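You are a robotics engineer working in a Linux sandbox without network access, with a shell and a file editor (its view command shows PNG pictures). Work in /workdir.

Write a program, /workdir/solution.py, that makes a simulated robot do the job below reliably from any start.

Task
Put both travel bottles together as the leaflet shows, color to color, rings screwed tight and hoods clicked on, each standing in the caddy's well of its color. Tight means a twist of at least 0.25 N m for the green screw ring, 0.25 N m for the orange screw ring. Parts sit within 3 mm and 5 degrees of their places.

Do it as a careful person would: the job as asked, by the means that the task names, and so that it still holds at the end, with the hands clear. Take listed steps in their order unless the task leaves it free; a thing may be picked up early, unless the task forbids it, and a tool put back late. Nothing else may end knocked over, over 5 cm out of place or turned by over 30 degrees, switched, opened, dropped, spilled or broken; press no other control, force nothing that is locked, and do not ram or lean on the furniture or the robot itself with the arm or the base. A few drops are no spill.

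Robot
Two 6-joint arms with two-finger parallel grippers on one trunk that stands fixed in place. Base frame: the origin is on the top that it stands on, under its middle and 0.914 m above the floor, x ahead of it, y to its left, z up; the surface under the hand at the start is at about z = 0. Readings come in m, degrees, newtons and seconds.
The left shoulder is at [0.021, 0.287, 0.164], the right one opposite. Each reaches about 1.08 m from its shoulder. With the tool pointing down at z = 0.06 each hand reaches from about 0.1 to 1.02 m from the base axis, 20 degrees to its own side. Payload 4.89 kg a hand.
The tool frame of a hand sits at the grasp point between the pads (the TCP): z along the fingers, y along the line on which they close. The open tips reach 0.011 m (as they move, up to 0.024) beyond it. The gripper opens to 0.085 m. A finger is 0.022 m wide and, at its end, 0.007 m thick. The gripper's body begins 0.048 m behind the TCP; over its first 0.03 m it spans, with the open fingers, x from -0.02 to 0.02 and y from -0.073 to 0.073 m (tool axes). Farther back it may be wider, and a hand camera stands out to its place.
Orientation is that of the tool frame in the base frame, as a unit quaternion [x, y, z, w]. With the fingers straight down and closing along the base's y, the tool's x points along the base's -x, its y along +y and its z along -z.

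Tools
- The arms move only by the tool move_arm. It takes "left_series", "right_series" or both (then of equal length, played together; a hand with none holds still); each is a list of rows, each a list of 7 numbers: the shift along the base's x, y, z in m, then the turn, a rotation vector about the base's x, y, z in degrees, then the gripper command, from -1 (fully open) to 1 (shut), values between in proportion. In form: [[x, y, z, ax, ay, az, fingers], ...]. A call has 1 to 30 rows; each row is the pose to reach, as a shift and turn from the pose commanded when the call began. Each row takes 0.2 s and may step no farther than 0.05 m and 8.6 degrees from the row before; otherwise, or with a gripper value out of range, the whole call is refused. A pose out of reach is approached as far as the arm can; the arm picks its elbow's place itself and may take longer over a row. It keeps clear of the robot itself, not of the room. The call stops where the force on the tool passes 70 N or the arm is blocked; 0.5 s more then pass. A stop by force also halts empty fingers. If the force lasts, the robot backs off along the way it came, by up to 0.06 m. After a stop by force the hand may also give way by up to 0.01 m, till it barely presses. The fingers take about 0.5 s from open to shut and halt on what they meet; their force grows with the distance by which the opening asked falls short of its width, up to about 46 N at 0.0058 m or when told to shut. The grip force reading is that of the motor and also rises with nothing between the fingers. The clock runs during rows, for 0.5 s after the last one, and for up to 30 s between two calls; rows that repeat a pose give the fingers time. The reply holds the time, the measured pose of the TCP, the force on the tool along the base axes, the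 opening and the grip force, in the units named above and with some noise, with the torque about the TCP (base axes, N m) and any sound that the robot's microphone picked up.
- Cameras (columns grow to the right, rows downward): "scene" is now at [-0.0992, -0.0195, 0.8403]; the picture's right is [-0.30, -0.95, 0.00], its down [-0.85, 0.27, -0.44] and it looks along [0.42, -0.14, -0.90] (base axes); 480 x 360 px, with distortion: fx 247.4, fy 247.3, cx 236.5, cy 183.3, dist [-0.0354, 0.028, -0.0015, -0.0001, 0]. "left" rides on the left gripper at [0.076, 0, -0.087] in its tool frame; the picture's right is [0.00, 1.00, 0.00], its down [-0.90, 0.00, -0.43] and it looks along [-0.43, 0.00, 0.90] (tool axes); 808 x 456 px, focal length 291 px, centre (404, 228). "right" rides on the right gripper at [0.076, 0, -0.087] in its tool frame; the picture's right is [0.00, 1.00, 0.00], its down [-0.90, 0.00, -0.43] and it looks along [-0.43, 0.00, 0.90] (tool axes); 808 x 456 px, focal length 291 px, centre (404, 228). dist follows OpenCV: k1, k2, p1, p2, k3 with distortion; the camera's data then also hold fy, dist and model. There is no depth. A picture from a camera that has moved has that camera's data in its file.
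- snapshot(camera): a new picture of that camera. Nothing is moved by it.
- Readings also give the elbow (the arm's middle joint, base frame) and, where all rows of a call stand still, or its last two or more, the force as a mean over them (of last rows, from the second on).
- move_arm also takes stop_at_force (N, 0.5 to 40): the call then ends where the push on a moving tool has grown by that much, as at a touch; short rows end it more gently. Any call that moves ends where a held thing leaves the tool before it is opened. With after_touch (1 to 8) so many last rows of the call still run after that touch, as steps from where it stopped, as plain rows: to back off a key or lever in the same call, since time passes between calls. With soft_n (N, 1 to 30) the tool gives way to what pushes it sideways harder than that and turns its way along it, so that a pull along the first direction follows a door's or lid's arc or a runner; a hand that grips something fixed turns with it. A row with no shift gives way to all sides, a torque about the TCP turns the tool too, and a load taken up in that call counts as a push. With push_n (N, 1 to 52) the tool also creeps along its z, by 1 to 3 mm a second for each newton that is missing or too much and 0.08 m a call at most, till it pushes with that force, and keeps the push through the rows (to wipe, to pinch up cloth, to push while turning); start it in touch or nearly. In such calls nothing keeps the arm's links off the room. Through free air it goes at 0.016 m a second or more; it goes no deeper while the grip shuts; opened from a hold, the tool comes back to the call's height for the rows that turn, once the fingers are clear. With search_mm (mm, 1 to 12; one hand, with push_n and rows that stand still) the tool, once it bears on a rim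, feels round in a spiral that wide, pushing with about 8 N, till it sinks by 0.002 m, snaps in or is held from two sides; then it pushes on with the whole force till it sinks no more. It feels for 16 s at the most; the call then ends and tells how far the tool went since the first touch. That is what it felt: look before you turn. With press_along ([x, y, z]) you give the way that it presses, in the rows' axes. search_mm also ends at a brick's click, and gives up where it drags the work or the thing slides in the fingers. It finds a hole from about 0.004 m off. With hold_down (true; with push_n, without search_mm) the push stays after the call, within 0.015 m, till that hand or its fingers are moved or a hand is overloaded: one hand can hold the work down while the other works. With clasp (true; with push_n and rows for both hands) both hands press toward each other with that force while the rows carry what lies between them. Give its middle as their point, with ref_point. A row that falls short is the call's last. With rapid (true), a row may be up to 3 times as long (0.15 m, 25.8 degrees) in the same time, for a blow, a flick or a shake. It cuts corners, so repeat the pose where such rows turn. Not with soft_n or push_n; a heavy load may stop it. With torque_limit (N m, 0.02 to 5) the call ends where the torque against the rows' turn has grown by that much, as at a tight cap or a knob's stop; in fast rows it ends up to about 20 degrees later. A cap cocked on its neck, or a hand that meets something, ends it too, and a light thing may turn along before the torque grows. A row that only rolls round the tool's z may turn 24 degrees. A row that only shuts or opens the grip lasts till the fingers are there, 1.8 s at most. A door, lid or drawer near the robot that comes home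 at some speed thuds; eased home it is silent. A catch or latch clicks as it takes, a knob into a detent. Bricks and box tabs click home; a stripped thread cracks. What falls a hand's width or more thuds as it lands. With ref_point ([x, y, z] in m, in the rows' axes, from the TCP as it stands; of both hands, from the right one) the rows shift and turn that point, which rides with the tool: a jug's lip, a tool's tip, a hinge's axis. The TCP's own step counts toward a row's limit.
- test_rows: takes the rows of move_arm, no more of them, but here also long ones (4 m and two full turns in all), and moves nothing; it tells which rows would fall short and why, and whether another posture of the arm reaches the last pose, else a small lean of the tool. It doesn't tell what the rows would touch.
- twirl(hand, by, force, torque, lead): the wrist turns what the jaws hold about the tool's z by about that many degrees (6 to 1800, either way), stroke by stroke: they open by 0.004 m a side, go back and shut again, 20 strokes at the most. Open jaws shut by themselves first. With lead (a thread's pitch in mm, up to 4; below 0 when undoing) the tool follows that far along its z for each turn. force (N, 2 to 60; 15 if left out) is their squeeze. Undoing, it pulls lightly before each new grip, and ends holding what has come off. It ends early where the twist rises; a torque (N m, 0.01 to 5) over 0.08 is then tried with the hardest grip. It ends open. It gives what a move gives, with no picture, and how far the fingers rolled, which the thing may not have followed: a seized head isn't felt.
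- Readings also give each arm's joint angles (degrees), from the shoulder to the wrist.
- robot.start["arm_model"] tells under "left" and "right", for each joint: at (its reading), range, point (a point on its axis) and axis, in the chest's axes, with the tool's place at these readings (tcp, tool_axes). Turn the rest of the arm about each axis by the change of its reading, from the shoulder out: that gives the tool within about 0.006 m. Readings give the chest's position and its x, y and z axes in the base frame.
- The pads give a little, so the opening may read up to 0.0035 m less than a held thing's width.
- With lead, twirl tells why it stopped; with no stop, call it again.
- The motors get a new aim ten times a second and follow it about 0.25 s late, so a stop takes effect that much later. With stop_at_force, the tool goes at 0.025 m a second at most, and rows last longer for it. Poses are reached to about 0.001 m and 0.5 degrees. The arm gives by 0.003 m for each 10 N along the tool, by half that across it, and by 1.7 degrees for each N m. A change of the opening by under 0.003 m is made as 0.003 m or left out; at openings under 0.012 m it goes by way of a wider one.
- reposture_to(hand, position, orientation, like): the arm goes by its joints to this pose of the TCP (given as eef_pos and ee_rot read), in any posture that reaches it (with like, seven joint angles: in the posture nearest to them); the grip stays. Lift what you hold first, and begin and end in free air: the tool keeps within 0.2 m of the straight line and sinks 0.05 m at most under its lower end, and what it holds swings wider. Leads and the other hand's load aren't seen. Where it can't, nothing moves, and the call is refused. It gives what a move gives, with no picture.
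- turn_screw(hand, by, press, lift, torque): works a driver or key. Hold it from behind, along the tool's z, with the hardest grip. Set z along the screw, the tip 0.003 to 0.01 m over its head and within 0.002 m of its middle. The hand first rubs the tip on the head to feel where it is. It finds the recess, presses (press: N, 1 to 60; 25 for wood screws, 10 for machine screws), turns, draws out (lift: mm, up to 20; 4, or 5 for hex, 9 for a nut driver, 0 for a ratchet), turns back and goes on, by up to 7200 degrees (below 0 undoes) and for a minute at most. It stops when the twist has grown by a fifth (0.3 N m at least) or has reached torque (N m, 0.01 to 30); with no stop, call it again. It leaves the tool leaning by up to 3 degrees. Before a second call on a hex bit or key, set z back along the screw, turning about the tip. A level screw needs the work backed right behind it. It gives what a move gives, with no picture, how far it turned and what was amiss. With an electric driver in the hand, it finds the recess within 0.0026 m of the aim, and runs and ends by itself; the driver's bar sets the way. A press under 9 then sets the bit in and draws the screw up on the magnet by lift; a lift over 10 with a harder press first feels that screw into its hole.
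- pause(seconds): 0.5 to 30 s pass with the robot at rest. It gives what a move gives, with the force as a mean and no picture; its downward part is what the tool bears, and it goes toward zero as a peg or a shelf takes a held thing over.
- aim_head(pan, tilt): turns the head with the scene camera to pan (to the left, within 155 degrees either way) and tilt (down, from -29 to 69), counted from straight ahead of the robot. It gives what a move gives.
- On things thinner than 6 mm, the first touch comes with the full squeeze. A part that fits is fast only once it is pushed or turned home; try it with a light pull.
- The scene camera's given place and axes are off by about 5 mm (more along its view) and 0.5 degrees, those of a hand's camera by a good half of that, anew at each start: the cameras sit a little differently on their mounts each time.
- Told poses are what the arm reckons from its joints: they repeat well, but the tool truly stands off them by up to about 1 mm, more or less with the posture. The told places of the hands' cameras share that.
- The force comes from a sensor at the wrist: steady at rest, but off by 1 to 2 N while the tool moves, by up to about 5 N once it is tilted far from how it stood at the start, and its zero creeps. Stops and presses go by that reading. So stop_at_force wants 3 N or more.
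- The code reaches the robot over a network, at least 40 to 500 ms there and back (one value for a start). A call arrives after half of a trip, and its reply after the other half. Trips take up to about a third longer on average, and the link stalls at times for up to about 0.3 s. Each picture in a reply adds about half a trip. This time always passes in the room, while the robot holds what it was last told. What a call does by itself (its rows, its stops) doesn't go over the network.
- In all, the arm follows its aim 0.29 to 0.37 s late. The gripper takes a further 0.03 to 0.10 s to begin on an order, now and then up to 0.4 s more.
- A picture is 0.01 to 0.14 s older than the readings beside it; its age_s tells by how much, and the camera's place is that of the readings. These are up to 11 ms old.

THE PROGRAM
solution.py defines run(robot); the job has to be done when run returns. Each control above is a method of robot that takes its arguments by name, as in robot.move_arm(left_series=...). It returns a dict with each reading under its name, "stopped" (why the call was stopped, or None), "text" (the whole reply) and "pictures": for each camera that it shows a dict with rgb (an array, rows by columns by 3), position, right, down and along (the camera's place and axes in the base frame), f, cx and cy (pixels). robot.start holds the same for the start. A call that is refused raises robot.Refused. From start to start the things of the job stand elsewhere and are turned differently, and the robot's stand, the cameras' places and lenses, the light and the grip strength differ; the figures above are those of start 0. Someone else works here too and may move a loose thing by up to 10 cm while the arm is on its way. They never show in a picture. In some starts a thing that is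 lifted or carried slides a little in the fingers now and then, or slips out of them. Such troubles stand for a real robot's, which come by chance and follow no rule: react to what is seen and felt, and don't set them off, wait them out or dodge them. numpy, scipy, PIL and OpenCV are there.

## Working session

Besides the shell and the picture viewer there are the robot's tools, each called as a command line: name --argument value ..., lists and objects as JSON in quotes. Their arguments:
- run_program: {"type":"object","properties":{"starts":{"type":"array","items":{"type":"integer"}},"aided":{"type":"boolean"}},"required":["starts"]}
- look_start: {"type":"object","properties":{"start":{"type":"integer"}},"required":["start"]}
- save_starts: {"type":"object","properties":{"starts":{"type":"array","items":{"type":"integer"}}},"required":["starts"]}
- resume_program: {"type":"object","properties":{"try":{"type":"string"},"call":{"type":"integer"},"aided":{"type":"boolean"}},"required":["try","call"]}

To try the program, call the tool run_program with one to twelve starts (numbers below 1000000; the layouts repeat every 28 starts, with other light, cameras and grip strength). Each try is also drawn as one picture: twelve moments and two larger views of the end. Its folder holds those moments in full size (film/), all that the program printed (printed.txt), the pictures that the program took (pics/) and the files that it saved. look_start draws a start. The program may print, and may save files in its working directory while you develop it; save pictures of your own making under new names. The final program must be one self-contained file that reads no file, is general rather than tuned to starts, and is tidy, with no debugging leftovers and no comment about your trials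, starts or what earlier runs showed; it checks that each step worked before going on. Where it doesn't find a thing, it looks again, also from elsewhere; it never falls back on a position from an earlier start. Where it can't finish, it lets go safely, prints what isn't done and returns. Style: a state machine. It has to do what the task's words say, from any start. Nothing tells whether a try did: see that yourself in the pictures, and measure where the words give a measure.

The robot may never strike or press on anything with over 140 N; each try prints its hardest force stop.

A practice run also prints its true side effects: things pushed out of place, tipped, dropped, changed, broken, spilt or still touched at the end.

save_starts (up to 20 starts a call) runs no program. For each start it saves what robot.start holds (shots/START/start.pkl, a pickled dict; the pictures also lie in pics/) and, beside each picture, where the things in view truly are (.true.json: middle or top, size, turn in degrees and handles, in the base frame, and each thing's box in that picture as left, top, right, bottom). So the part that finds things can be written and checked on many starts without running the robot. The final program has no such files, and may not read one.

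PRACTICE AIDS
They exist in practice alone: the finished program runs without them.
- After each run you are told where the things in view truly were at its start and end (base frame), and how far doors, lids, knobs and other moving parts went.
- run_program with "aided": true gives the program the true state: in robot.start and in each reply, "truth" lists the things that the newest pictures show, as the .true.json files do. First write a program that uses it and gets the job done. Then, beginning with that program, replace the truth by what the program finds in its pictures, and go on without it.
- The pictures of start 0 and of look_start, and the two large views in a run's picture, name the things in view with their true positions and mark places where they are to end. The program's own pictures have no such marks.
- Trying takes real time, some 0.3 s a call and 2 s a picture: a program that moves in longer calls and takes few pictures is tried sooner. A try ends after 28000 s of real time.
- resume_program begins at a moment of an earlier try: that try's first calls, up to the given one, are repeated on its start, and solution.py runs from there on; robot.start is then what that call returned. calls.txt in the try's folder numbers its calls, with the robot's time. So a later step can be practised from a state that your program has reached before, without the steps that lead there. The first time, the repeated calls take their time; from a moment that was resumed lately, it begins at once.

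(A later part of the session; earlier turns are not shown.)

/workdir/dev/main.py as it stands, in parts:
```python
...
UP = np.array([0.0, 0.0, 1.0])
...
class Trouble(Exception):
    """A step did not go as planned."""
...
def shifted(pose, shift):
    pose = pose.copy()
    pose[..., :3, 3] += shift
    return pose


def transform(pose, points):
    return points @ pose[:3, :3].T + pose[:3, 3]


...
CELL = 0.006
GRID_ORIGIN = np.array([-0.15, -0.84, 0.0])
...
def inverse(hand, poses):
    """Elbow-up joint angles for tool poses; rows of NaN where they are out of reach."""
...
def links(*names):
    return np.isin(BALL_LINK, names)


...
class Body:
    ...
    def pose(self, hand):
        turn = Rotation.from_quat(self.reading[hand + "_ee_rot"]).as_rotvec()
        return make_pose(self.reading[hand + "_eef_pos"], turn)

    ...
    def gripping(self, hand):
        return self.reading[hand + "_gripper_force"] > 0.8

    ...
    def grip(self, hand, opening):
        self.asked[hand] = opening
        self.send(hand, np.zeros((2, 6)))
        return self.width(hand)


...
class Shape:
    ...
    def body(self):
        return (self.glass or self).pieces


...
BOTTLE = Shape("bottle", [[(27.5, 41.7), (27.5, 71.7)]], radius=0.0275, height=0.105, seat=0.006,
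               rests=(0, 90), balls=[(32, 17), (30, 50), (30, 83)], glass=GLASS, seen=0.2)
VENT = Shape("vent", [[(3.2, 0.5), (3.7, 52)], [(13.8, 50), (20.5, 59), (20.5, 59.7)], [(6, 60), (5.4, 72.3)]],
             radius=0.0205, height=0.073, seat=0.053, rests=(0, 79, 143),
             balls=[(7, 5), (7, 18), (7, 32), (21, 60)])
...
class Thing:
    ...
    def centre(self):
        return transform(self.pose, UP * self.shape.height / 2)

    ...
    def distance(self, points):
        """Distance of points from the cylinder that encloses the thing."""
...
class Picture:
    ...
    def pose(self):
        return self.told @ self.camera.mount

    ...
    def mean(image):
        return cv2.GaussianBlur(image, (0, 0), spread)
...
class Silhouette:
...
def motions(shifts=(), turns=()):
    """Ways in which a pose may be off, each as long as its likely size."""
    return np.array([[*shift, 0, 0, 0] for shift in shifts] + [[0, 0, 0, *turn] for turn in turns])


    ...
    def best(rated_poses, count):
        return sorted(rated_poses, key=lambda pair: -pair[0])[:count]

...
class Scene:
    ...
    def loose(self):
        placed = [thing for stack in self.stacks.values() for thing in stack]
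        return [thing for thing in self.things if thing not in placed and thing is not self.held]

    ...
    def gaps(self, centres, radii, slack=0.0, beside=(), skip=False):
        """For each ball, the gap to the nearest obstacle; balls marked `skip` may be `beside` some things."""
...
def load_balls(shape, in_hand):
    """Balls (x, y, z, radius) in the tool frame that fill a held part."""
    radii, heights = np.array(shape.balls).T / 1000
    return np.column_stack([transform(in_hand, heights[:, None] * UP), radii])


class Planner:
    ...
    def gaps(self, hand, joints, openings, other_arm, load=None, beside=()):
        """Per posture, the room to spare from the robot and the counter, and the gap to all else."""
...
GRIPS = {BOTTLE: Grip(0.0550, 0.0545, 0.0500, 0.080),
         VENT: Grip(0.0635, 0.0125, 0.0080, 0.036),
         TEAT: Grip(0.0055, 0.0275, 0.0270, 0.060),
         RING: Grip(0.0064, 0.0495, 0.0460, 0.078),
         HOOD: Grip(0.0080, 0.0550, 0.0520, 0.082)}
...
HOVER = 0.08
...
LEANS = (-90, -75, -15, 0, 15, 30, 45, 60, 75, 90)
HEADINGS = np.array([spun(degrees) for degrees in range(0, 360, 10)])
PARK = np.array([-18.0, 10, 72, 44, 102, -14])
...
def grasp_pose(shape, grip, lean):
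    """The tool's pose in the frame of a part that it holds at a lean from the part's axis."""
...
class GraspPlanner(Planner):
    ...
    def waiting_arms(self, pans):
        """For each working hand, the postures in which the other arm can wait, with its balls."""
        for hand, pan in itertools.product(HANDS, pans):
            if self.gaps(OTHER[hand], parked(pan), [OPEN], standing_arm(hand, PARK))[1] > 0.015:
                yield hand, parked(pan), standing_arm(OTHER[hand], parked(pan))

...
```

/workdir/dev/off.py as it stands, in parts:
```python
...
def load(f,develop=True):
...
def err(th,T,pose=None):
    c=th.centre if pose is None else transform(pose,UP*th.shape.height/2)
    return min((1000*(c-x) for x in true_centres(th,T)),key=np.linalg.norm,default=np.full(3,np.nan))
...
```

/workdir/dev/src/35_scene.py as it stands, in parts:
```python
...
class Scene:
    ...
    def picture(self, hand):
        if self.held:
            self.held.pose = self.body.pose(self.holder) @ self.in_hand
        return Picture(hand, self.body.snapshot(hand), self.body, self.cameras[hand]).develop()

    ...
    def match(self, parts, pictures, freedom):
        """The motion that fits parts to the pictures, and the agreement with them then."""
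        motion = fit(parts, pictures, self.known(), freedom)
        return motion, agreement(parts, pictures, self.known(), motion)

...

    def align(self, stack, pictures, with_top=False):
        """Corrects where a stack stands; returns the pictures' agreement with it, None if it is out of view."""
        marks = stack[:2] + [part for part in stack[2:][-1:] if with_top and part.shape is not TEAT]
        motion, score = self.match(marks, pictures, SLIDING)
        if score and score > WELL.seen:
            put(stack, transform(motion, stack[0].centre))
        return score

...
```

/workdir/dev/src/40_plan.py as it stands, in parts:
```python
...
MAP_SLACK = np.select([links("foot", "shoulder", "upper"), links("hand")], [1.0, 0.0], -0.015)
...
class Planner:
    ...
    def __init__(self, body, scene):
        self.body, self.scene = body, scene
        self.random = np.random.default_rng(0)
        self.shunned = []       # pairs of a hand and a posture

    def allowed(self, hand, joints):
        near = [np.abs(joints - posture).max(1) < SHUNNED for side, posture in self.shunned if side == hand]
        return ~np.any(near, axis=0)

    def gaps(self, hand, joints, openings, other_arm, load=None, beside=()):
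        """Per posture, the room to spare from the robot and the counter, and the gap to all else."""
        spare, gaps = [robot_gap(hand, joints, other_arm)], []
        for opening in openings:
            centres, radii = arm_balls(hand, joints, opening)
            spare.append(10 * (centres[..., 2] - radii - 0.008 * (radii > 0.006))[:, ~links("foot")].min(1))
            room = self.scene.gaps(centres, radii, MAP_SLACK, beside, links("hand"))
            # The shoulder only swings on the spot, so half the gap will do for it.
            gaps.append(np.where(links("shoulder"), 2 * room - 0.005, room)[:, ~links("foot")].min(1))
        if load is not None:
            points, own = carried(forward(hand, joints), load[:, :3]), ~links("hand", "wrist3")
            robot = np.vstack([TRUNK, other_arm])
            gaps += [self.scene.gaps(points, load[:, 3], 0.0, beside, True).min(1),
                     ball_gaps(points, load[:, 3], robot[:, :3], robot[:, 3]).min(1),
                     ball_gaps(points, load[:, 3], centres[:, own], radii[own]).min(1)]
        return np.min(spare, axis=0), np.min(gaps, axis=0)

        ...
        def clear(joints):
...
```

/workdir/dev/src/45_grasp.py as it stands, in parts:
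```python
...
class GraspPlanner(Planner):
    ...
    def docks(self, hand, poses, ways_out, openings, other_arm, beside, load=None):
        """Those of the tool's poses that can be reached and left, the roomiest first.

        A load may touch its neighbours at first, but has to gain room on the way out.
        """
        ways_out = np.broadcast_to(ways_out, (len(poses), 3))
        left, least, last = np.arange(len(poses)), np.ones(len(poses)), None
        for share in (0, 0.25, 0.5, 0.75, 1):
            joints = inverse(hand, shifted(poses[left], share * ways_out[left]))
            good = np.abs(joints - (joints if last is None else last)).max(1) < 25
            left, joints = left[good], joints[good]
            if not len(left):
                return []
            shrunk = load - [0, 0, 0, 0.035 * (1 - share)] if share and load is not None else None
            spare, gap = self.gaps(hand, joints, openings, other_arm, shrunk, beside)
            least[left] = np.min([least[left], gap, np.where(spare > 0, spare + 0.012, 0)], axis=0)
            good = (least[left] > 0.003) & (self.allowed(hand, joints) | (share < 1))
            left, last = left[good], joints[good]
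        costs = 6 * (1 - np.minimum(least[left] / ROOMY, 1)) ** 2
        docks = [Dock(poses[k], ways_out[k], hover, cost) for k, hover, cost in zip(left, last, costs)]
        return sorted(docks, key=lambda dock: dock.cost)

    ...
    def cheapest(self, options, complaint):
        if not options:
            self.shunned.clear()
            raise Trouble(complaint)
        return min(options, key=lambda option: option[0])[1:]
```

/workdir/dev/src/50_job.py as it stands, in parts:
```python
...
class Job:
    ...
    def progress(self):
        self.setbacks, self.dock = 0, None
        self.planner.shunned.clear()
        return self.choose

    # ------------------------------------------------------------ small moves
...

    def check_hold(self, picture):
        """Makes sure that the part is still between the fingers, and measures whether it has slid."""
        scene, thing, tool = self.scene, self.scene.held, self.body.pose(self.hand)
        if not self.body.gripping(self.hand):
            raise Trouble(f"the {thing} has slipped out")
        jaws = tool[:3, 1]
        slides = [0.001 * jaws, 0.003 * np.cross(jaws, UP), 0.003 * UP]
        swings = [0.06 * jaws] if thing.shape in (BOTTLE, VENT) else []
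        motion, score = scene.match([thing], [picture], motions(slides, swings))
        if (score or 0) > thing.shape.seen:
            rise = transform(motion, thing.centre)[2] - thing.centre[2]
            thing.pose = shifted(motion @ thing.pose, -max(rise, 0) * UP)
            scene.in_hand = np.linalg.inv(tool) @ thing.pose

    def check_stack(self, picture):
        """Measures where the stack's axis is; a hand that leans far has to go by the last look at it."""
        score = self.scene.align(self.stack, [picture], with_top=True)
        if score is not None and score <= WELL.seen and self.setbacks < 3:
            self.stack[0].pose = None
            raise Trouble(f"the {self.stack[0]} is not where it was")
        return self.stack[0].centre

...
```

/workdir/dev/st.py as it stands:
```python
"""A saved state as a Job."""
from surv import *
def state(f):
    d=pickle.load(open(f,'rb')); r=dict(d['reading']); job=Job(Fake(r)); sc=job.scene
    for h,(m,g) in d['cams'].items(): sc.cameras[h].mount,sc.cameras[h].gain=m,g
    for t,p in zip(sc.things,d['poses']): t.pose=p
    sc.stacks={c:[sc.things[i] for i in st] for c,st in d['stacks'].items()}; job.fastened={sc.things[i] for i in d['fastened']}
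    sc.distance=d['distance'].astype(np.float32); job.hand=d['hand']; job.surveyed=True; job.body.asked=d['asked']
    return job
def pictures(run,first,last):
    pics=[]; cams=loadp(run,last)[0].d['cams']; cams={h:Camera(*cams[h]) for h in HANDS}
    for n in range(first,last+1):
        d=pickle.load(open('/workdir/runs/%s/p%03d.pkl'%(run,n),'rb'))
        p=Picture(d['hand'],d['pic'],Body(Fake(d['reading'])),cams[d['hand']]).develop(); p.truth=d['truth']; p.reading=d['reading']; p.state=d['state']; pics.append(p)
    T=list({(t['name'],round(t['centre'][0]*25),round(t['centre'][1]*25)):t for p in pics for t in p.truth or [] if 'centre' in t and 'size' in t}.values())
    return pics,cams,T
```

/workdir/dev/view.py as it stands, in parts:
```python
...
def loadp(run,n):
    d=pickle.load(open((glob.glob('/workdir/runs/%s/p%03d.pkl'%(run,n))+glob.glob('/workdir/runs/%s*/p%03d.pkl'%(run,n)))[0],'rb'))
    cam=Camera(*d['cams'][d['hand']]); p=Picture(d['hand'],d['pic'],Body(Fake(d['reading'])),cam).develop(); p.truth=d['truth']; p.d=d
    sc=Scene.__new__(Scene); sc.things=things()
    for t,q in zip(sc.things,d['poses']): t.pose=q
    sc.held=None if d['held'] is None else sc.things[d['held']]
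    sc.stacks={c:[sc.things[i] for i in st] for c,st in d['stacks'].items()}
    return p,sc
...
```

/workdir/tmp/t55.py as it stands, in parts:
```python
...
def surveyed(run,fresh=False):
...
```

View /workdir/tmp/m.png

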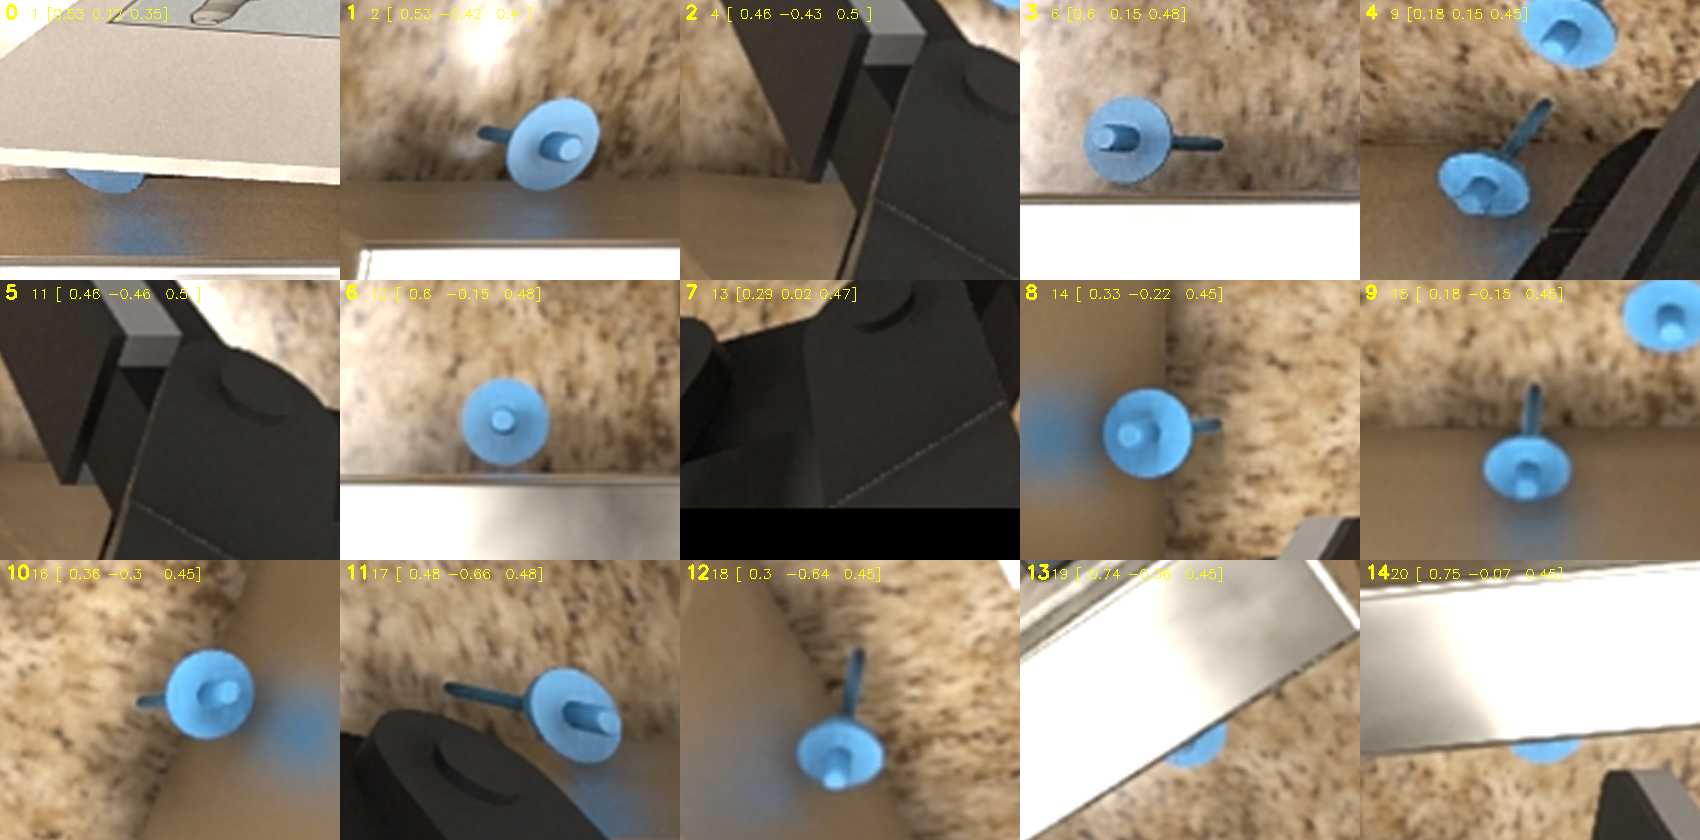

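```bash
cd /workdir && cat > tmp/t65.py <<'EOF'
import sys; sys.path.insert(0,'/workdir/dev'); sys.path.insert(0,'/workdir/tmp')
from t55 import *
ims=[]
for run,x,y in (('026_start0',0.575,-0.192),('026_start4',0.528,-0.023)):
    sc,T=surveyed(run); c=sc.carving; j=round((y-GRID_ORIGIN[1])/CELL); i0=round((x-0.06-GRID_ORIGIN[0])/CELL); 
    print(run,[ (t['name'],t['centre'],t['size']) for t in T if 'plug' in t['name']][:1])
    for dj in (0,6):
      print('y off',dj*6,' x from %.3f'%(GRID_ORIGIN[0]+i0*CELL))
      for k in range(30,-1,-2):
        print('%3d '%(k*6),' '.join('%2d/%-2d'%(c.free[i,j+dj,k],c.in_view[i,j+dj,k])+('#' if sc.distance[i,j+dj,k]<0 else ' ') for i in range(i0+4,i0+22)))
      print('    ',' '.join('%5d '%round(1000*(GRID_ORIGIN[0]+i*CELL)) for i in range(i0+4,i0+22)))
EOF
OMP_NUM_THREADS=1 python3 tmp/t65.py
```

```text
026_start0 24 near: missing [] err 1.1 9s all: missing [] err 1.1 5s chart 5s
026_start0 [('scanner cradle plug', [0.68, 0.03, 0.068], [0.026, 0.045, 0.045])]
y off 0  x from 0.516
180   4/7    4/7    4/7    4/7    4/7    3/7    4/8    4/8    4/8    3/8    3/8    2/8    2/8    1/9 #  0/9 #  1/9 #  2/9 #  1/9  
168   4/7    4/7    4/7    4/7    4/7    4/7    4/8    4/8    4/8    3/8    3/8    2/8    1/9 #  0/9 #  0/9 #  0/9 #  0/9 #  0/9 #
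156   5/7    4/7    4/7    4/7    5/8    5/8    4/8    3/8    3/8    3/8    3/8    1/9 #  0/9 #  0/9 #  0/9 #  0/9 #  0/9 #  0/9 #
144   5/7    4/7    5/7    5/8    5/8    4/8    4/8    4/8    3/8    3/8    3/9 #  0/9 #  0/9 #  0/9 #  0/9 #  0/10#  0/10#  0/10#
132   6/9    6/10   7/9    7/8    5/8    4/8    4/8    4/8    4/9    2/9    1/9 #  0/10#  0/10#  0/10#  0/10#  0/10#  0/10#  0/10#
120   8/11   8/10   8/10   7/11   7/10   7/10   5/10   5/11   3/11   1/11   1/11#  0/10#  0/10#  0/10#  0/10#  0/10#  0/10#  0/10#
108   9/12   8/12   9/12   9/13  10/13   7/13   7/13   6/12   2/11   1/11   1/11#  0/11#  0/11#  0/11#  0/11#  0/11#  0/11#  0/10#
 96  12/13  10/13  12/13  12/13  12/13  12/13   9/13   6/13   5/13   3/12   1/12#  0/12#  0/11#  0/11#  0/11#  0/11#  0/11#  0/11#
 84  12/13  12/13  12/13  12/13  12/13  10/13   9/13   9/13   9/13   7/13   3/13#  1/12#  1/11#  0/11#  0/11#  0/11#  0/11#  2/11#
 72  11/13  12/13  12/13  12/13  10/13   9/13   9/13   9/13   9/13   9/13   8/12   5/12   1/12#  0/12#  0/12#  0/11#  0/11#  3/11 
 60  11/13  11/13  11/13   9/13   9/13   9/13   9/13   9/13   9/13   8/12   8/12   6/12   5/12   1/12#  0/12#  0/11#  3/11   3/11 
 48  11/13  11/13   9/13   9/13   9/13   9/13   9/13   9/13   9/13   8/12   8/12   5/12   4/12   4/12   1/12#  1/12#  3/12#  3/12#
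 36  11/13  10/13   9/13   9/13   9/13   9/13   9/13   9/13   8/12   8/12   8/12   5/12   4/12   2/13#  2/13#  4/12   3/12#  3/12#
 24  10/13   9/13   9/13   9/13   9/13   9/13   9/13   8/12   8/12   8/12   5/12   4/13   2/13#  2/13#  5/13   5/12   4/12   3/12#
 12  10/13   9/13   9/13   9/13   7/13   6/13   0/12   0/12   0/13   0/13   1/13   1/13#  1/13#  0/13#  3/13#  4/13   4/12   3/12#
  0   8/13   8/13   9/13   8/13   8/13   8/12   5/13   1/13   0/13   0/13   0/13   0/13#  0/13#  3/13#  3/13#  3/13#  4/12   4/12 
       540    546    552    558    564    570    576    582    588    594    600    606    612    618    624    630    636    642 
y off 36  x from 0.516
180   4/8    4/8    4/8    4/8    5/8    4/8    5/9    4/9    4/9    4/9    3/9    3/9    3/9 #  1/9 #  0/9 #  2/9 #  2/9    2/9  
168   5/8    5/8    4/8    5/8    5/8    5/9    4/9    4/9    4/9    4/9    3/9    3/9 #  1/9 #  0/9 #  0/10#  0/10#  0/10#  1/10#
156   5/8    5/8    5/8    5/9    5/9    6/9    5/9    4/9    4/9    4/10   3/10#  1/10#  0/10#  0/10#  0/10#  0/10#  0/10#  0/10#
144   5/8    4/8    4/9    4/9    5/9    6/10   4/10   5/10   5/10   4/10#  0/10#  0/10#  0/10#  0/10#  0/10#  0/10#  0/10#  0/10#
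132   5/9    5/10   5/9    5/10   5/10   5/10   6/10   5/10   5/10#  2/10#  0/10#  1/10#  0/10#  0/10#  0/10#  0/10#  0/10#  0/10#
120   6/10   6/10   5/10   5/11   5/11   5/10   6/10   5/10   3/10   1/10   1/10   1/10#  1/10#  0/10#  0/10#  0/10#  0/10#  0/10#
108   7/11   7/11   6/11   6/12   6/12   5/12   5/11   4/10   3/10   2/10   1/10#  0/10#  0/10#  0/10#  0/10#  0/10#  0/10#  0/10#
 96   9/11   7/11   7/11   6/11   6/12   6/12   4/12   3/12   3/11   1/11   2/11#  2/11#  0/11#  0/10#  0/10#  0/10#  0/10#  0/10#
 84  10/12  10/12   8/12   7/12   7/13   6/13   3/13   3/12   3/11   2/11   1/11#  0/11#  0/11#  0/11#  0/11#  0/11#  0/11#  1/11#
 72  10/12  10/12  10/12   8/12   8/12   5/13   4/13   3/13#  3/12#  1/12#  1/12#  1/12#  0/12#  0/12#  0/11#  0/11#  0/11#  4/12 
 60  10/12  10/12  10/12  10/12   7/12   7/13   5/13   5/13   5/12   3/12#  3/12#  2/12#  1/12#  0/11#  0/12#  0/12#  3/12#  4/12 
 48  11/12  11/12  10/12   8/12   8/12   7/13   6/13   6/13   6/12   5/12   4/12   2/13#  1/12#  1/12#  1/12#  1/12#  4/12   4/12 
 36  11/12  11/12  10/12   9/12   8/12   8/12   6/13   6/13   6/12   5/13   5/13   4/13   2/12#  1/12#  1/12#  4/12   4/12   4/12 
 24  11/12   9/12   8/12   9/12   9/12   9/12   6/13   5/13   5/13   4/13   2/13#  2/12#  2/12#  1/12#  1/12#  5/12   4/12   4/12 
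 12   9/12   9/12   9/12   9/12   8/12   8/13   7/13   4/13   2/13#  1/13#  0/12#  0/12#  0/12#  0/12#  4/12   4/12   4/12   5/12 
  0   8/13   8/13   9/13   8/12   8/13   7/13   7/13   6/13   4/14   0/12#  0/12#  0/12#  0/12#  2/12#  4/12   4/12   4/12   4/12 
       540    546    552    558    564    570    576    582    588    594    600    606    612    618    624    630    636    642 
026_start4 24 near: missing [] err 1.7 10s all: missing [] err 1.6 5s chart 5s
026_start4 [('label printer plug', [0.63, -0.11, 0.068], [0.026, 0.045, 0.045])]
y off 0  x from 0.468
180   4/7    4/7    4/7    4/7    4/7    4/7    4/7    4/7    4/7    4/6    3/6    2/6    2/6    2/6    1/6 #  0/6 #  1/7 #  1/6  
168   4/7    4/7    4/7    4/7    4/7    4/7    4/7    4/7    4/7    4/7    2/6    2/6    2/6 #  2/6 #  0/6 #  0/6 #  0/7 #  0/8 #
156   6/9    5/8    4/8    4/8    4/8    4/7    4/7    4/7    4/7    3/7    2/6    2/6 #  2/6 #  0/7 #  0/7 #  0/7 #  0/7 #  0/8 #
144   8/10   8/10   9/10   7/10   6/9    6/9    5/9    5/8    5/8    3/9    2/8 #  0/8 #  0/8 #  0/7 #  0/7 #  0/7 #  0/7 #  0/8 #
132   8/10   9/10   9/10   9/10   8/10   7/10   6/10   5/10   4/10   2/10#  0/9 #  0/9 #  0/9 #  0/9 #  0/8 #  0/8 #  0/8 #  0/9 #
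120   9/11   9/12   9/12   9/12   9/12   7/11   5/11   5/11   2/10#  1/10#  0/9 #  0/9 #  0/9 #  0/9 #  0/9 #  0/9 #  0/9 #  0/9 #
108   9/12  10/12   9/12   9/12   9/12   8/11   7/11   2/11   1/11#  1/11#  1/10#  0/10#  0/10#  0/10#  0/10#  0/9 #  0/9 #  0/8 #
 96  12/12  12/12  11/12  11/12   9/12   7/11   4/11   2/11   1/11   1/11#  1/10#  0/10#  0/10#  0/10#  0/9 #  0/9 #  0/9 #  0/9 #
 84  11/12  12/12  12/12  11/12   9/12   5/11   5/11   4/11   2/11   1/11   1/10#  0/10#  0/10#  0/9 #  0/11#  0/11#  0/11#  1/11#
 72  11/12  11/12  11/12  10/12   7/12   6/11   5/11   2/11#  2/11#  1/11#  1/12#  0/12#  0/12#  0/11#  0/11#  0/11#  0/11#  0/10#
 60  12/13  10/12   9/12   7/12   7/12   7/11   7/12   6/13   5/13   4/13   1/12#  0/12#  0/11#  0/11#  0/11#  0/12#  0/11#  0/10#
 48  13/15  11/16   8/14   8/15   8/15   8/14   7/14   7/14   7/14   7/14   5/14   0/13#  0/12#  0/12#  0/12#  0/12#  0/10#  0/10#
 36  14/18  11/17  10/16   8/15   8/15   8/14   7/14   7/14   8/14   8/14   7/13   2/13#  0/13#  0/12#  0/12#  0/10#  0/10#  0/10#
 24  11/18  11/18  11/17  10/16   8/15   7/14   7/14   7/14   8/14   8/14   7/13   5/13   2/13#  2/13#  0/12#  0/10#  0/10#  0/10#
 12  12/20  13/20  12/18  11/16  10/16   8/14   7/14   7/14   8/14   7/13   7/13   3/13#  0/13#  0/13#  0/11#  0/11#  0/10#  0/10#
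  0  14/20  14/20  14/20  13/18  11/17   9/17   9/15   5/15   4/14   3/14   5/13   3/13#  2/13#  0/11#  0/11#  0/11#  0/11#  0/10#
       492    498    504    510    516    522    528    534    540    546    552    558    564    570    576    582    588    594 
y off 36  x from 0.468
180   4/6    4/6    4/6    4/7    4/7    4/7    4/6    4/6    4/6    3/6    2/6    2/6    2/7    2/7    1/7 #  1/7 #  1/7    1/7  
168   4/6    4/6    4/6    4/7    4/7    5/7    5/7    5/7    4/6    3/6    2/6    2/6    2/6    1/7 #  0/7 #  0/7 #  0/7 #  1/7 #
156   6/8    5/8    5/7    5/6    5/7    5/7    5/7    4/7    4/6    2/6    2/6    2/6 #  1/6 #  0/7 #  0/7 #  0/7 #  0/7 #  0/7 #
144   6/8    6/8    5/8    5/9    5/9    5/9    5/9    4/8    3/7    2/7    2/7 #  0/6 #  0/6 #  0/7 #  0/7 #  0/7 #  0/8 #  0/8 #
132   6/10   7/10   6/10   5/9    5/9    5/9    4/9    4/8    3/7    2/7 #  0/7 #  0/7 #  0/8 #  0/9 #  0/9 #  0/9 #  0/9 #  0/9 #
120  10/11  10/11   9/11   7/11   6/11   6/10   5/10   5/9    2/8 #  0/9 #  0/9 #  0/8 #  0/8 #  0/9 #  0/9 #  0/9 #  0/9 #  0/9 #
108  10/11   9/11   9/11   9/11   8/11   8/12   7/12#  2/11#  0/10#  0/10#  0/10#  0/10#  0/9 #  0/9 #  0/11#  0/11#  0/10#  0/10#
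 96  10/11  10/12   9/12   9/12   8/12   8/12   5/12   1/11#  0/10#  0/10#  0/11#  0/11#  0/11#  0/11#  0/12#  0/12#  0/11#  0/11#
 84  10/12  10/12  10/12  10/12   7/12   5/12   4/12   3/12#  0/11#  0/11#  0/11#  0/11#  0/11#  0/11#  0/12#  0/11#  0/11#  0/10#
 72  11/12  10/13  10/13   7/14   5/14   5/14   5/14   3/13#  0/12#  0/12#  0/12#  0/12#  0/12#  0/12#  0/11#  0/11#  0/10#  0/10#
 60  12/15  11/14   9/14   7/14   7/14   6/14   5/14   4/13   1/13#  1/12#  0/12#  0/12#  0/12#  0/11#  0/11#  0/10#  0/11#  0/11#
 48  14/16  10/15   8/14   8/14   7/14   6/14   5/14   4/13   4/13   2/12#  1/12#  0/13#  0/13#  0/12#  0/12#  0/11#  0/11#  0/11#
 36  11/17  10/16   9/14   9/14   9/14   7/14   5/14   4/14   2/14#  2/14#  1/13#  0/13#  0/12#  0/12#  0/11#  0/11#  0/11#  0/11#
 24  11/18  10/17   9/15  10/15  10/15   9/15   8/15   6/14   5/14   6/14   5/14   1/13#  0/12#  0/11#  0/11#  0/11#  0/11#  0/11#
 12  12/19  12/19   9/18  10/16   9/15   9/15   9/15   9/15   8/14   8/14   6/13   3/13#  0/13#  0/11#  0/11#  0/11#  0/11#  0/11#
  0  12/20  13/19  12/19   6/18   5/16   8/15   8/15   7/15   7/15   8/14   6/13   4/13   1/12#  0/12#  0/12#  0/11#  0/11#  0/10#
       492    498    504    510    516    522    528    534    540    546    552    558    564    570    576    582    588    594 
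```

```bash
cd /workdir && cat > tmp/t66.py <<'EOF'
import sys; sys.path.insert(0,'/workdir/dev')
from st import *
job=state(sys.argv[1]); sc=job.scene; pl=job.planner
x=np.array(list(map(float,sys.argv[2].split(','))))
th=min(sc.loose(),key=lambda t:np.linalg.norm(t.centre[:2]-x)); print(th,th.centre,th.tilt); grip=GRIPS[th.shape]
for hand,park,other in pl.waiting_arms([-18]):
  for lean in LEANS:
    grasp=grasp_pose(th.shape,grip,lean); poses=th.pose@HEADINGS@grasp; load=load_balls(th.shape,np.linalg.inv(grasp)); best=[]
    for wname,w in (('up',np.broadcast_to(HOVER*UP,(36,3))),('back',-HOVER*poses[:,:3,2])):
        rows=[]
        for share in (0,.25,.5,.75,1):
            q=inverse(hand,shifted(poses,share*w)); ok=~np.isnan(q).any(1); q[~ok]=PARK
            s,g=pl.gaps(hand,q,(grip.wide,grip.width),other,None,[th]); s2,g2=pl.gaps(hand,q,(grip.wide,grip.width),other,load-[0,0,0,0.035*(1-share)],[th])
            rows.append(np.where(ok[:,None],np.column_stack([s,g,g2]),-1))
        rows=np.array(rows); k=np.minimum(rows[...,1].min(0),rows[...,0].min(0)+0.012).argmax()
        best.append('%s h%d spare %.0f hand %s load %s'%(wname,10*k,1000*rows[:,k,0].min(),(1000*rows[:,k,1]).round().astype(int),(1000*rows[:,k,2]).round().astype(int)))
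    print(hand,lean,*best,sep=' | ')
EOF
OMP_NUM_THREADS=1 python3 tmp/t66.py runs/026_start0/s108.pkl 0.575,-0.192 | grep -v '^left'; OMP_NUM_THREADS=1 python3 tmp/t66.py runs/026_start4/s146.pkl 0.528,-0.023 | grep -v '^left'
```

```text
blue vent [ 0.5754 -0.1917  0.0365] 0.0
right | -90 | up h270 spare 116 hand [-29 -28 -28 -25 -19] load [-29 -28 -28 -25 -19] | back h270 spare 113 hand [-29 -24 -19 -16 -14] load [-29 -24 -19 -16 -16]
right | -75 | up h140 spare -14 hand [-5 -4 -4 -4 -1] load [-5 -4 -4 -4 -5] | back h250 spare 116 hand [-19 -16 -10  -4   2] load [-19 -16 -10  -4   0]
right | -15 | up h220 spare 76 hand [-11  -9  -6  -8  -3] load [-11  -9  -6  -8  -5] | back h220 spare 76 hand [-11  -6   3   4  13] load [-11  -6   3   4  11]
right | 0 | up h0 spare 68 hand [-5 -2 -1 -1  6] load [-5 -2 -1 -1 -5] | back h0 spare 68 hand [-5 -2 -1 -1  6] load [-5 -2 -1 -1 -5]
right | 15 | up h10 spare 68 hand [1 0 3 1 6] load [ 1  0  3  1 -5] | back h0 spare 65 hand [ 2  8 10 13 24] load [ 2  8 10 13 15]
right | 30 | up h10 spare 68 hand [0 0 2 0 6] load [ 0  0  2  0 -5] | back h0 spare 61 hand [ 1 12 18 27 39] load [ 1 12 18 27 34]
right | 45 | up h10 spare 68 hand [1 1 1 1 6] load [ 1  1  1  1 -5] | back h0 spare 56 hand [ 2 14 27 39 54] load [ 2 14 27 39 49]
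right | 60 | up h10 spare 64 hand [1 2 2 2 7] load [ 1  2  2  2 -5] | back h0 spare 48 hand [ 3 14 31 46 56] load [ 3 14 31 46 56]
right | 75 | up h320 spare -23 hand [-5 -4 -4 -4 -1] load [-5 -4 -4 -4 -5] | back h70 spare -23 hand [-19 -16 -10  -4   2] load [-19 -16 -10  -4   0]
right | 90 | up h320 spare -835 hand [-11 -11 -11 -11 -10] load [-11 -11 -11 -11 -10] | back h330 spare -835 hand [-15 -32 -44 -44 -45] load [-15 -32 -44 -44 -45]
grey teat [ 0.5271 -0.0217  0.02  ] 0.0
right | -90 | up h100 spare -415 hand [-58 -58 -58 -58 -58] load [-58 -58 -58 -58 -58] | back h300 spare -415 hand [-58 -58 -58 -58 -58] load [-58 -58 -58 -58 -58]
right | -75 | up h270 spare 6 hand [-47 -45 -43 -39 -36] load [-47 -45 -43 -39 -36] | back h270 spare 6 hand [-47 -35 -32 -32 -28] load [-47 -35 -32 -32 -28]
right | -15 | up h250 spare 66 hand [-19 -19 -19 -19 -19] load [-19 -19 -19 -19 -19] | back h250 spare 66 hand [-19 -19 -19 -19 -17] load [-19 -19 -19 -19 -17]
right | 0 | up h0 spare 55 hand [-30 -22 -15 -13  -8] load [-30 -22 -15 -13 -15] | back h0 spare 55 hand [-30 -22 -15 -13  -8] load [-30 -22 -15 -13 -15]
right | 15 | up h10 spare 63 hand [-6 -3 -6 -8 -7] load [ -6  -3  -6  -8 -15] | back h0 spare 60 hand [-6 -1  4  4  6] load [-6 -1  4  4  0]
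right | 30 | up h10 spare 57 hand [ 4 -1 -1 -7 -7] load [  4  -1  -1  -7 -15] | back h0 spare 50 hand [ 3  3 14 15 20] load [ 3  3 14 15 19]
right | 45 | up h330 spare 25 hand [ -7  -9 -11 -13  -8] load [ -7  -9 -11 -13 -15] | back h330 spare 24 hand [-7 -5  2 12 19] load [-7 -5  2 12 19]
right | 60 | up h140 spare -240 hand [-43 -43 -43 -41 -41] load [-43 -43 -43 -41 -41] | back h140 spare -240 hand [-43 -43 -41 -41 -32] load [-43 -43 -41 -41 -32]
right | 75 | up h130 spare -604 hand [-46 -47 -46 -44 -43] load [-46 -47 -46 -44 -43] | back h130 spare -604 hand [-46 -47 -55 -58 -58] load [-46 -47 -55 -58 -58]
right | 90 | up h10 spare -1000 hand [-1000 -1000 -1000   -57   -57] load [-1000 -1000 -1000   -57   -57] | back h10 spare -1000 hand [-1000 -1000 -1000 -1000 -1000] load [-1000 -1000 -1000 -1000 -1000]
```

```bash
cd /workdir && for s in 6 24; do echo "== $s"; grep -B14 -A22 'TROUBLE.*short' runs/026_start$s/log.txt | cut -c1-190; done
```

```text
== 6
   #77 t150 l n6 [25.8 -30.9 69.2]  -> 237.5 375.4 146.5 F -0.2 -1.1 -0.3 Tz -0.09 w 53.2 g 21 q6 135
   pic 32 #78
   fit  orange bottle dof 4 score 0.38 moved -0.3 -1.3 -2.9 foot -0.3 -1.3 -2.9 tilt 0.2 ERR -0.3 -1.9 16.1 tilt 0 yaw 178.0
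CARRY #78 real 218
   #79 t152 l n1 [-0.3 0.1 29.8]  -> 237.7 375.6 176.9 F -0.3 -0.8 -0.2 Tz -0.05 w 53.2 g 21 q6 135
   #80 t157 l n21 [-47.9 -365.2 -0.1]  -> 189.0 10.2 176.5 F 0.7 0.4 -0.8 Tz -0.06 w 53.2 g 21 q6 29
   #81 t158 l n1 [0.2 -0.0 -9.8]  -> 189.7 10.0 167.2 F 0.6 0.4 -0.6 Tz -0.03 w 53.2 g 21 q6 30
SEAT #81 real 230
   pic 33 #82
   fit  orange bottle dof 4 score 0.93 moved -0.7 -1.0 -11.4 foot 1.2 -2.1 -11.3 tilt 2.5 ERR -1.8 0.2 4.5 tilt 0 yaw 17.0
   fit  orange well dof 2 score 0.70 moved 0.0 0.3 0.0 foot 0.0 0.3 0.0 tilt 0.0 ERR 0.4 -0.3 0.0 tilt 0 yaw 140.0
   #83 t159 l n1 [2.2 0.4 11.4]  -> 192.1 10.7 177.8 F 0.7 0.5 -0.9 Tz -0.07 w 53.2 g 21 q6 29
   #84 t163 l n15 [-0.0 -0.0 -73.9] {'stop_at_force': 6.0} -> 192.1 10.5 104.1 F 0.6 0.7 -0.4 Tz -0.07 w 53.2 g 21 q6 29
   #85 t164 l n3 [-0.0 0.0 -5.9] {'stop_at_force': 6.0} -> 191.9 10.6 103.9 F 0.8 0.4 -0.8 Tz -0.05 w 53.2 g 20 q6 29 stopped in row 3 (left hand): the force on the tool changed by as much a
TROUBLE the orange bottle stopped 6 mm short of its place
RECOVER #85 real 241
   #86 t166 l n5 [0.0 -0.0 74.4]  -> 191.8 10.8 178.5 F 0.6 0.5 -1.2 Tz -0.07 w 53.2 g 20 q6 29
CHOOSE #86 real 244
CARRY #86 real 244
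   #87 t168 l n3 [0.3 0.3 -0.0]  -> 192.6 10.9 178.7 F 0.4 0.1 -0.9 Tz -0.02 w 53.2 g 21 q6 5
SEAT #87 real 247
   pic 34 #88
   fit  orange bottle dof 4 score 0.93 moved 1.2 -0.7 -2.0 foot 0.3 0.3 -2.0 tilt 1.5 ERR -0.5 0.2 2.8 tilt 3 yaw -2.0
   fit  orange well dof 2 score 0.79 moved 0.2 -0.1 0.0 foot 0.2 -0.1 0.0 tilt 0.0 ERR 0.6 -0.4 0.0 tilt 0 yaw 140.0
   #89 t169 l n1 [-1.7 1.3 1.9]  -> 191.3 11.9 180.9 F 0.8 0.3 -0.5 Tz -0.07 w 53.2 g 21 q6 5
   #90 t173 l n15 [-0.2 0.1 -74.2] {'stop_at_force': 6.0} -> 190.8 12.4 105.8 F 0.2 0.0 -0.5 Tz -0.01 w 53.2 g 21 q6 5
   #91 t174 l n3 [-0.0 -0.0 -5.9] {'stop_at_force': 6.0} -> 190.9 12.3 103.5 F 0.4 0.3 0.2 Tz -0.02 w 53.2 g 21 q6 5 stopped in row 3 (left hand): the force on the tool changed by as much as
   #92 t176 l n2 [0.0 0.0 0.0]  -> 190.9 12.3 103.4 F 0.3 0.0 -0.1 Tz -0.01 w 70.4 g 0 q6 5
   #93 t178 l n6 [-0.3 -0.1 76.8]  -> 190.2 12.5 180.7 F 0.3 0.3 -0.5 Tz -0.05 w 70.4 g 0 q6 5
VERIFY #93 real 261
   pic 35 #94
   fit  orange well dof 2 score 0.69 moved -0.5 0.0 0.0 foot -0.5 0.0 0.0 tilt 0.0 ERR 0.0 -0.4 0.0 tilt 0 yaw 140.0
   fit  orange bottle dof 2 score 0.96 moved 0.5 -0.2 0.0 foot 0.5 -0.2 0.0 tilt 0.0 ERR 0.2 -1.4 -0.5 tilt 0 yaw -2.0
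   sits orange bottle True 
CHOOSE #94 real 261
APPROACH #94 real 266
   blue vent 456.7 22.3 36.5 tilt 0 left lean 0 tries 2  park -18.0 cost 0.4
== 24
   #59 t134 r n1 [-0.3 -0.3 0.1] {'stop_at_force': 6.0} -> 537.6 -152.4 76.5 F -0.4 -0.1 0.6 Tz 0.01 w 80.1 g 0 q6 6
   #60 t136 r n2 [0.0 0.0 0.0]  -> 537.5 -152.4 76.8 F -0.5 -0.4 0.4 Tz 0.03 w 54.9 g 29 q6 6
   #61 t138 r n6 [-20.2 -3.5 77.4]  -> 517.5 -156.5 154.9 F -0.4 -0.4 -0.4 Tz 0.01 w 54.9 g 29 q6 6
   pic 27 #62
   fit  green bottle dof 4 score 0.93 moved -0.9 0.3 0.9 foot -0.2 0.4 0.9 tilt 0.8 ERR -2.6 -0.2 1.5 tilt 0 yaw -78.0
CARRY #62 real 208
   #63 t141 r n5 [-63.4 157.5 8.4]  -> 453.5 2.2 162.8 F -0.5 -0.5 0.1 Tz 0.00 w 54.9 g 29 q6 4
SEAT #63 real 211
   pic 28 #64
   fit  green bottle dof 4 score 0.92 moved 0.6 0.3 0.4 foot 0.4 0.2 0.4 tilt 0.3 ERR -1.5 -0.1 0.9 tilt 1 yaw -58.0
   fit  green well dof 2 score 0.83 moved -0.8 -0.4 0.0 foot -0.8 -0.4 0.0 tilt 0.0 ERR -1.5 0.1 0.0 tilt 0 yaw 178.0
   #65 t142 r n1 [-1.4 -1.0 -0.0]  -> 452.8 0.6 162.5 F 0.0 -0.6 -0.1 Tz 0.03 w 54.9 g 29 q6 4
   #66 t146 r n15 [-0.1 -0.0 -73.9] {'stop_at_force': 6.0} -> 452.5 0.9 89.3 F -0.1 -0.5 0.3 Tz 0.02 w 53.1 g 23 q6 4
   #67 t148 r n4 [-0.0 -0.1 -6.1] {'stop_at_force': 6.0} -> 452.7 0.7 88.1 F -0.3 -0.5 0.9 Tz 0.02 w 53.1 g 22 q6 4 stopped in row 4 (right hand): the force on the tool changed by as much as
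TROUBLE the green bottle stopped 5 mm short of its place
RECOVER #67 real 222
   #68 t150 r n5 [-0.3 -0.1 74.7]  -> 451.8 0.2 163.0 F -0.4 -0.2 -0.4 Tz -0.01 w 53.1 g 22 q6 4
CHOOSE #68 real 226
CARRY #68 real 226
   #69 t152 r n3 [0.5 -0.3 -0.0]  -> 452.4 -0.1 163.2 F -0.5 0.2 -0.6 Tz -0.03 w 53.1 g 22 q6 -18
SEAT #69 real 230
   pic 29 #70
   fit  green bottle dof 4 score 0.89 moved -0.5 -0.0 -3.6 foot 0.3 0.9 -3.6 tilt 1.6 ERR -2.2 -1.0 1.3 tilt 1 yaw -25.0
   fit  green well dof 2 score 0.88 moved -0.0 -0.4 0.0 foot -0.0 -0.4 0.0 tilt 0.0 ERR -1.5 -0.3 0.0 tilt 0 yaw 178.0
   #71 t153 r n1 [1.0 0.3 3.5]  -> 454.1 0.2 166.3 F -0.3 -0.2 -0.6 Tz -0.02 w 53.1 g 22 q6 -18
   #72 t157 r n15 [-0.1 0.1 -74.0] {'stop_at_force': 6.0} -> 453.8 -0.0 92.4 F -0.3 -0.1 0.1 Tz -0.01 w 53.1 g 22 q6 -18
   #73 t159 r n3 [-0.0 0.1 -6.0] {'stop_at_force': 6.0} -> 453.9 -0.1 88.2 F -1.5 -1.3 3.6 Tz 0.00 w 53.1 g 22 q6 -18
   #74 t160 r n2 [0.0 0.0 0.0]  -> 453.7 0.1 86.5 F -0.1 -0.4 0.3 Tz 0.01 w 70.5 g 0 q6 -18
   #75 t162 r n6 [-0.1 0.2 79.6]  -> 453.2 0.4 166.1 F -0.3 -0.6 -0.3 Tz 0.00 w 70.5 g 0 q6 -18
VERIFY #75 real 245
   pic 30 #76
   fit  green well dof 2 score 0.87 moved -0.2 -0.1 0.0 foot -0.2 -0.1 0.0 tilt 0.0 ERR -1.7 -0.3 0.0 tilt 0 yaw 178.0
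   fit  green bottle dof 2 score 0.99 moved 0.4 0.3 0.0 foot 0.4 0.3 0.0 tilt 0.0 ERR -1.3 -0.8 -0.5 tilt 0 yaw -25.0
   sits green bottle True 
CHOOSE #76 real 246
APPROACH #76 real 248
   orange bottle 271.4 101.0 52.5 tilt 0 right lean 0 tries 2  park -18.0 cost 0.4
```

```bash
cd /workdir && cat > dev/ed.py <<'EOF'
def sub(f,a,b,n=1):
    f='/workdir/dev/src/'+f; s=open(f).read(); assert s.count(a)==n,(f,a,s.count(a)); open(f,'w').write(s.replace(a,b))
EOF
python3 - <<'EOF'
import sys; sys.path.insert(0,'/workdir/dev')
from ed import sub
sub('40_plan.py','''        self.shunned = []       # pairs of a hand and a posture
''','''        self.shunned = []       # pairs of a hand and a posture
        self.leeway = 0.0       # how far a hand that feels its way may go into the map's margins

    def start_afresh(self):
        self.shunned, self.leeway = [], 0.0

    def dead_end(self, complaint):
        """Eases the rules for the next plan, and returns the trouble to raise."""
        self.shunned, self.leeway = [], min(self.leeway + 0.006, 0.018)
        return Trouble(complaint)
''')
sub('40_plan.py','def gaps(self, hand, joints, openings, other_arm, load=None, beside=()):','def gaps(self, hand, joints, openings, other_arm, load=None, beside=(), leeway=0.0):')
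sub('40_plan.py','room = self.scene.gaps(centres, radii, MAP_SLACK, beside, links("hand"))','room = self.scene.gaps(centres, radii, MAP_SLACK + leeway, beside, links("hand"))')
sub('40_plan.py','gaps += [self.scene.gaps(points, load[:, 3], 0.0, beside, True).min(1),','gaps += [self.scene.gaps(points, load[:, 3], leeway, beside, True).min(1),')
sub('45_grasp.py','self.gaps(hand, joints, openings, other_arm, shrunk, beside)','self.gaps(hand, joints, openings, other_arm, shrunk, beside, self.leeway * (1 - share))')
sub('45_grasp.py','''            self.shunned.clear()
            raise Trouble(complaint)
''','''            raise self.dead_end(complaint)
''')
sub('50_job.py','''        self.planner.shunned.clear()
        return self.choose
''','''        self.planner.start_afresh()
        return self.choose
''')
sub('50_job.py','''        planner.shunned.clear()
        raise Trouble(f"I find no clear grasp for a {shape.name}")
''','''        raise planner.dead_end(f"I find no clear grasp for a {shape.name}")
''')
sub('50_job.py','''        planner.shunned.clear()
        raise Trouble(f"there is no clear way to carry the {thing}")
''','''        raise planner.dead_end(f"there is no clear way to carry the {thing}")
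''')
s=open('/workdir/dev/src/50_job.py').read()
a=s.index('    def check_hold(self, picture):'); b=s.index('    def check_stack(self, picture):')
s=s[:a]+'''    def check_hold(self, picture):
        """Makes sure that the part is still between the fingers, and measures whether it has slid."""
        if not self.body.gripping(self.hand):
            raise Trouble(f"the {self.scene.held} has slipped out")
        self.scene.refit_held(picture)

'''+s[b:]
open('/workdir/dev/src/50_job.py','w').write(s)
sub('35_scene.py','''    def align(self, stack, pictures, with_top=False):''','''    def refit_held(self, picture):
        """Corrects where the held thing sits in the fingers; it can have slid down, but not up."""
        thing, jaws = self.held, picture.tool[:3, 1]
        slides = [0.001 * jaws, 0.003 * np.cross(jaws, UP), 0.003 * UP]
        swings = [0.06 * jaws] if thing.shape in (BOTTLE, VENT) else []
        before, height = thing.pose, thing.centre[2]
        found = [(thing.shape.seen, before)]
        for drop in np.arange(0, thing.shape.height / 4, 0.008):
            thing.pose = shifted(before, -drop * UP)
            motion, score = self.match([thing], [picture], motions(slides, swings))
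            rise = max(transform(motion, thing.centre)[2] - height, 0)
            found.append(((score or 0) - 12 * drop, shifted(motion @ thing.pose, -rise * UP)))
        thing.pose = max(found, key=lambda pair: pair[0])[1]
        self.in_hand = np.linalg.inv(picture.tool) @ thing.pose

    def align(self, stack, pictures, with_top=False):''')
EOF
python3 dev/build.py dev/tail_log.py
cat > tmp/t67.py <<'EOF'
import sys; sys.path.insert(0,'/workdir/dev')
from view import *
from collections import defaultdict
R=defaultdict(list)
for run in sorted(glob.glob('/workdir/runs/02[456]_*'))[int(sys.argv[1])::2]:
    for f in sorted(glob.glob(run+'/p*.pkl')):
        d=pickle.load(open(f,'rb'))
        if d['state'] not in('seat','grasp') or d['held'] is None or not d['truth']: continue
        if d['reading'][d['hand']+'_gripper_force']<0.8: continue
        p,sc=loadp(run.split('/')[-1],int(f[-7:-4])); th=sc.held; T=p.truth
        e0=err(th,T); c0=th.centre; sc.refit_held(p); e1=err(th,T)
        if np.isnan(e0[0]): continue
        R[th.shape.name].append((e0[2],e1[2],np.linalg.norm(e0[:2]),np.linalg.norm(e1[:2])))
        if abs(e0[2])>3 or abs(e1[2])>3 or np.linalg.norm(e1[:2])>4: print(f[14:],th,d['state'],e0.round(1),e1.round(1),flush=True)
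for k,v in sorted(R.items()): print(k,len(v),np.sqrt(np.mean(np.array(v)**2,0)).round(2))
EOF
export OMP_NUM_THREADS=1; (timeout 560 python3 tmp/t67.py 0 > tmp/o0.txt 2>&1 & timeout 560 python3 tmp/t67.py 1 > tmp/o1.txt 2>&1; wait); cat tmp/o0.txt tmp/o1.txt | cut -c1-220
```

```text
025_start16/p191.pkl green hood seat [ 0.8 -3.3 -2.9] [-1.1 -4.3 -2.9]
025_start16/p192.pkl green hood seat [ 4.9 -0.8 -3.9] [-0.9 -0.6 -3.9]
025_start19/p105.pkl blue vent grasp [-0.8  1.   3. ] [-0.9  1.2  3. ]
025_start19/p106.pkl blue vent seat [-2.8 -2.8 -0.2] [-2.8 -3.6 -0.2]
026_start24/p029.pkl green bottle seat [-1.7 -1.   4.9] [-2.2 -1.   1.3]
bottle 77 [0.76 0.55 1.36 1.5 ]
hood 55 [1.2  1.62 1.74 1.56]
ring 53 [0.51 0.67 1.47 1.32]
teat 53 [0.74 1.21 1.64 1.71]
vent 61 [0.78 0.82 1.52 1.7 ]
024_start8/p063.pkl blue vent seat [ 0.7 -0.8  5.5] [ 1.1 -1.8  0.8]
025_start17/p045.pkl orange bottle grasp [-0.8 -1.8  9.6] [-2.1 -4.7  7.3]
025_start17/p046.pkl orange bottle seat [-8.5 -3.1  2.3] [-8.1 -1.7 -1.2]
025_start17/p047.pkl orange bottle seat [ 8.9 -1.8  1.5] [ 6.4 -1.3 -2. ]
025_start22/p043.pkl blue vent seat [0.1 0.  4.2] [1.1 0.8 0.7]
025_start22/p053.pkl grey teat seat [ 1.4 -1.9 -3.3] [ 2.  -2.2 -4.5]
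026_start6/p028.pkl green bottle seat [ 0.7 -2.2  5.6] [ 0.5 -1.   2.7]
026_start6/p032.pkl orange bottle grasp [-0.  -0.5 19. ] [-0.3 -1.9  3.3]
026_start6/p033.pkl orange bottle seat [-1.1  1.2 15.8] [-1.8  0.2  4.5]
026_start6/p034.pkl orange bottle seat [-1.7  0.9  4.9] [-0.5  0.2  2.8]
bottle 61 [3.57 1.41 2.19 2.15]
hood 52 [0.59 1.1  1.25 1.41]
ring 52 [0.52 0.68 1.4  1.41]
teat 54 [0.99 1.47 1.54 1.68]
vent 56 [1.05 0.46 1.45 1.76]
```

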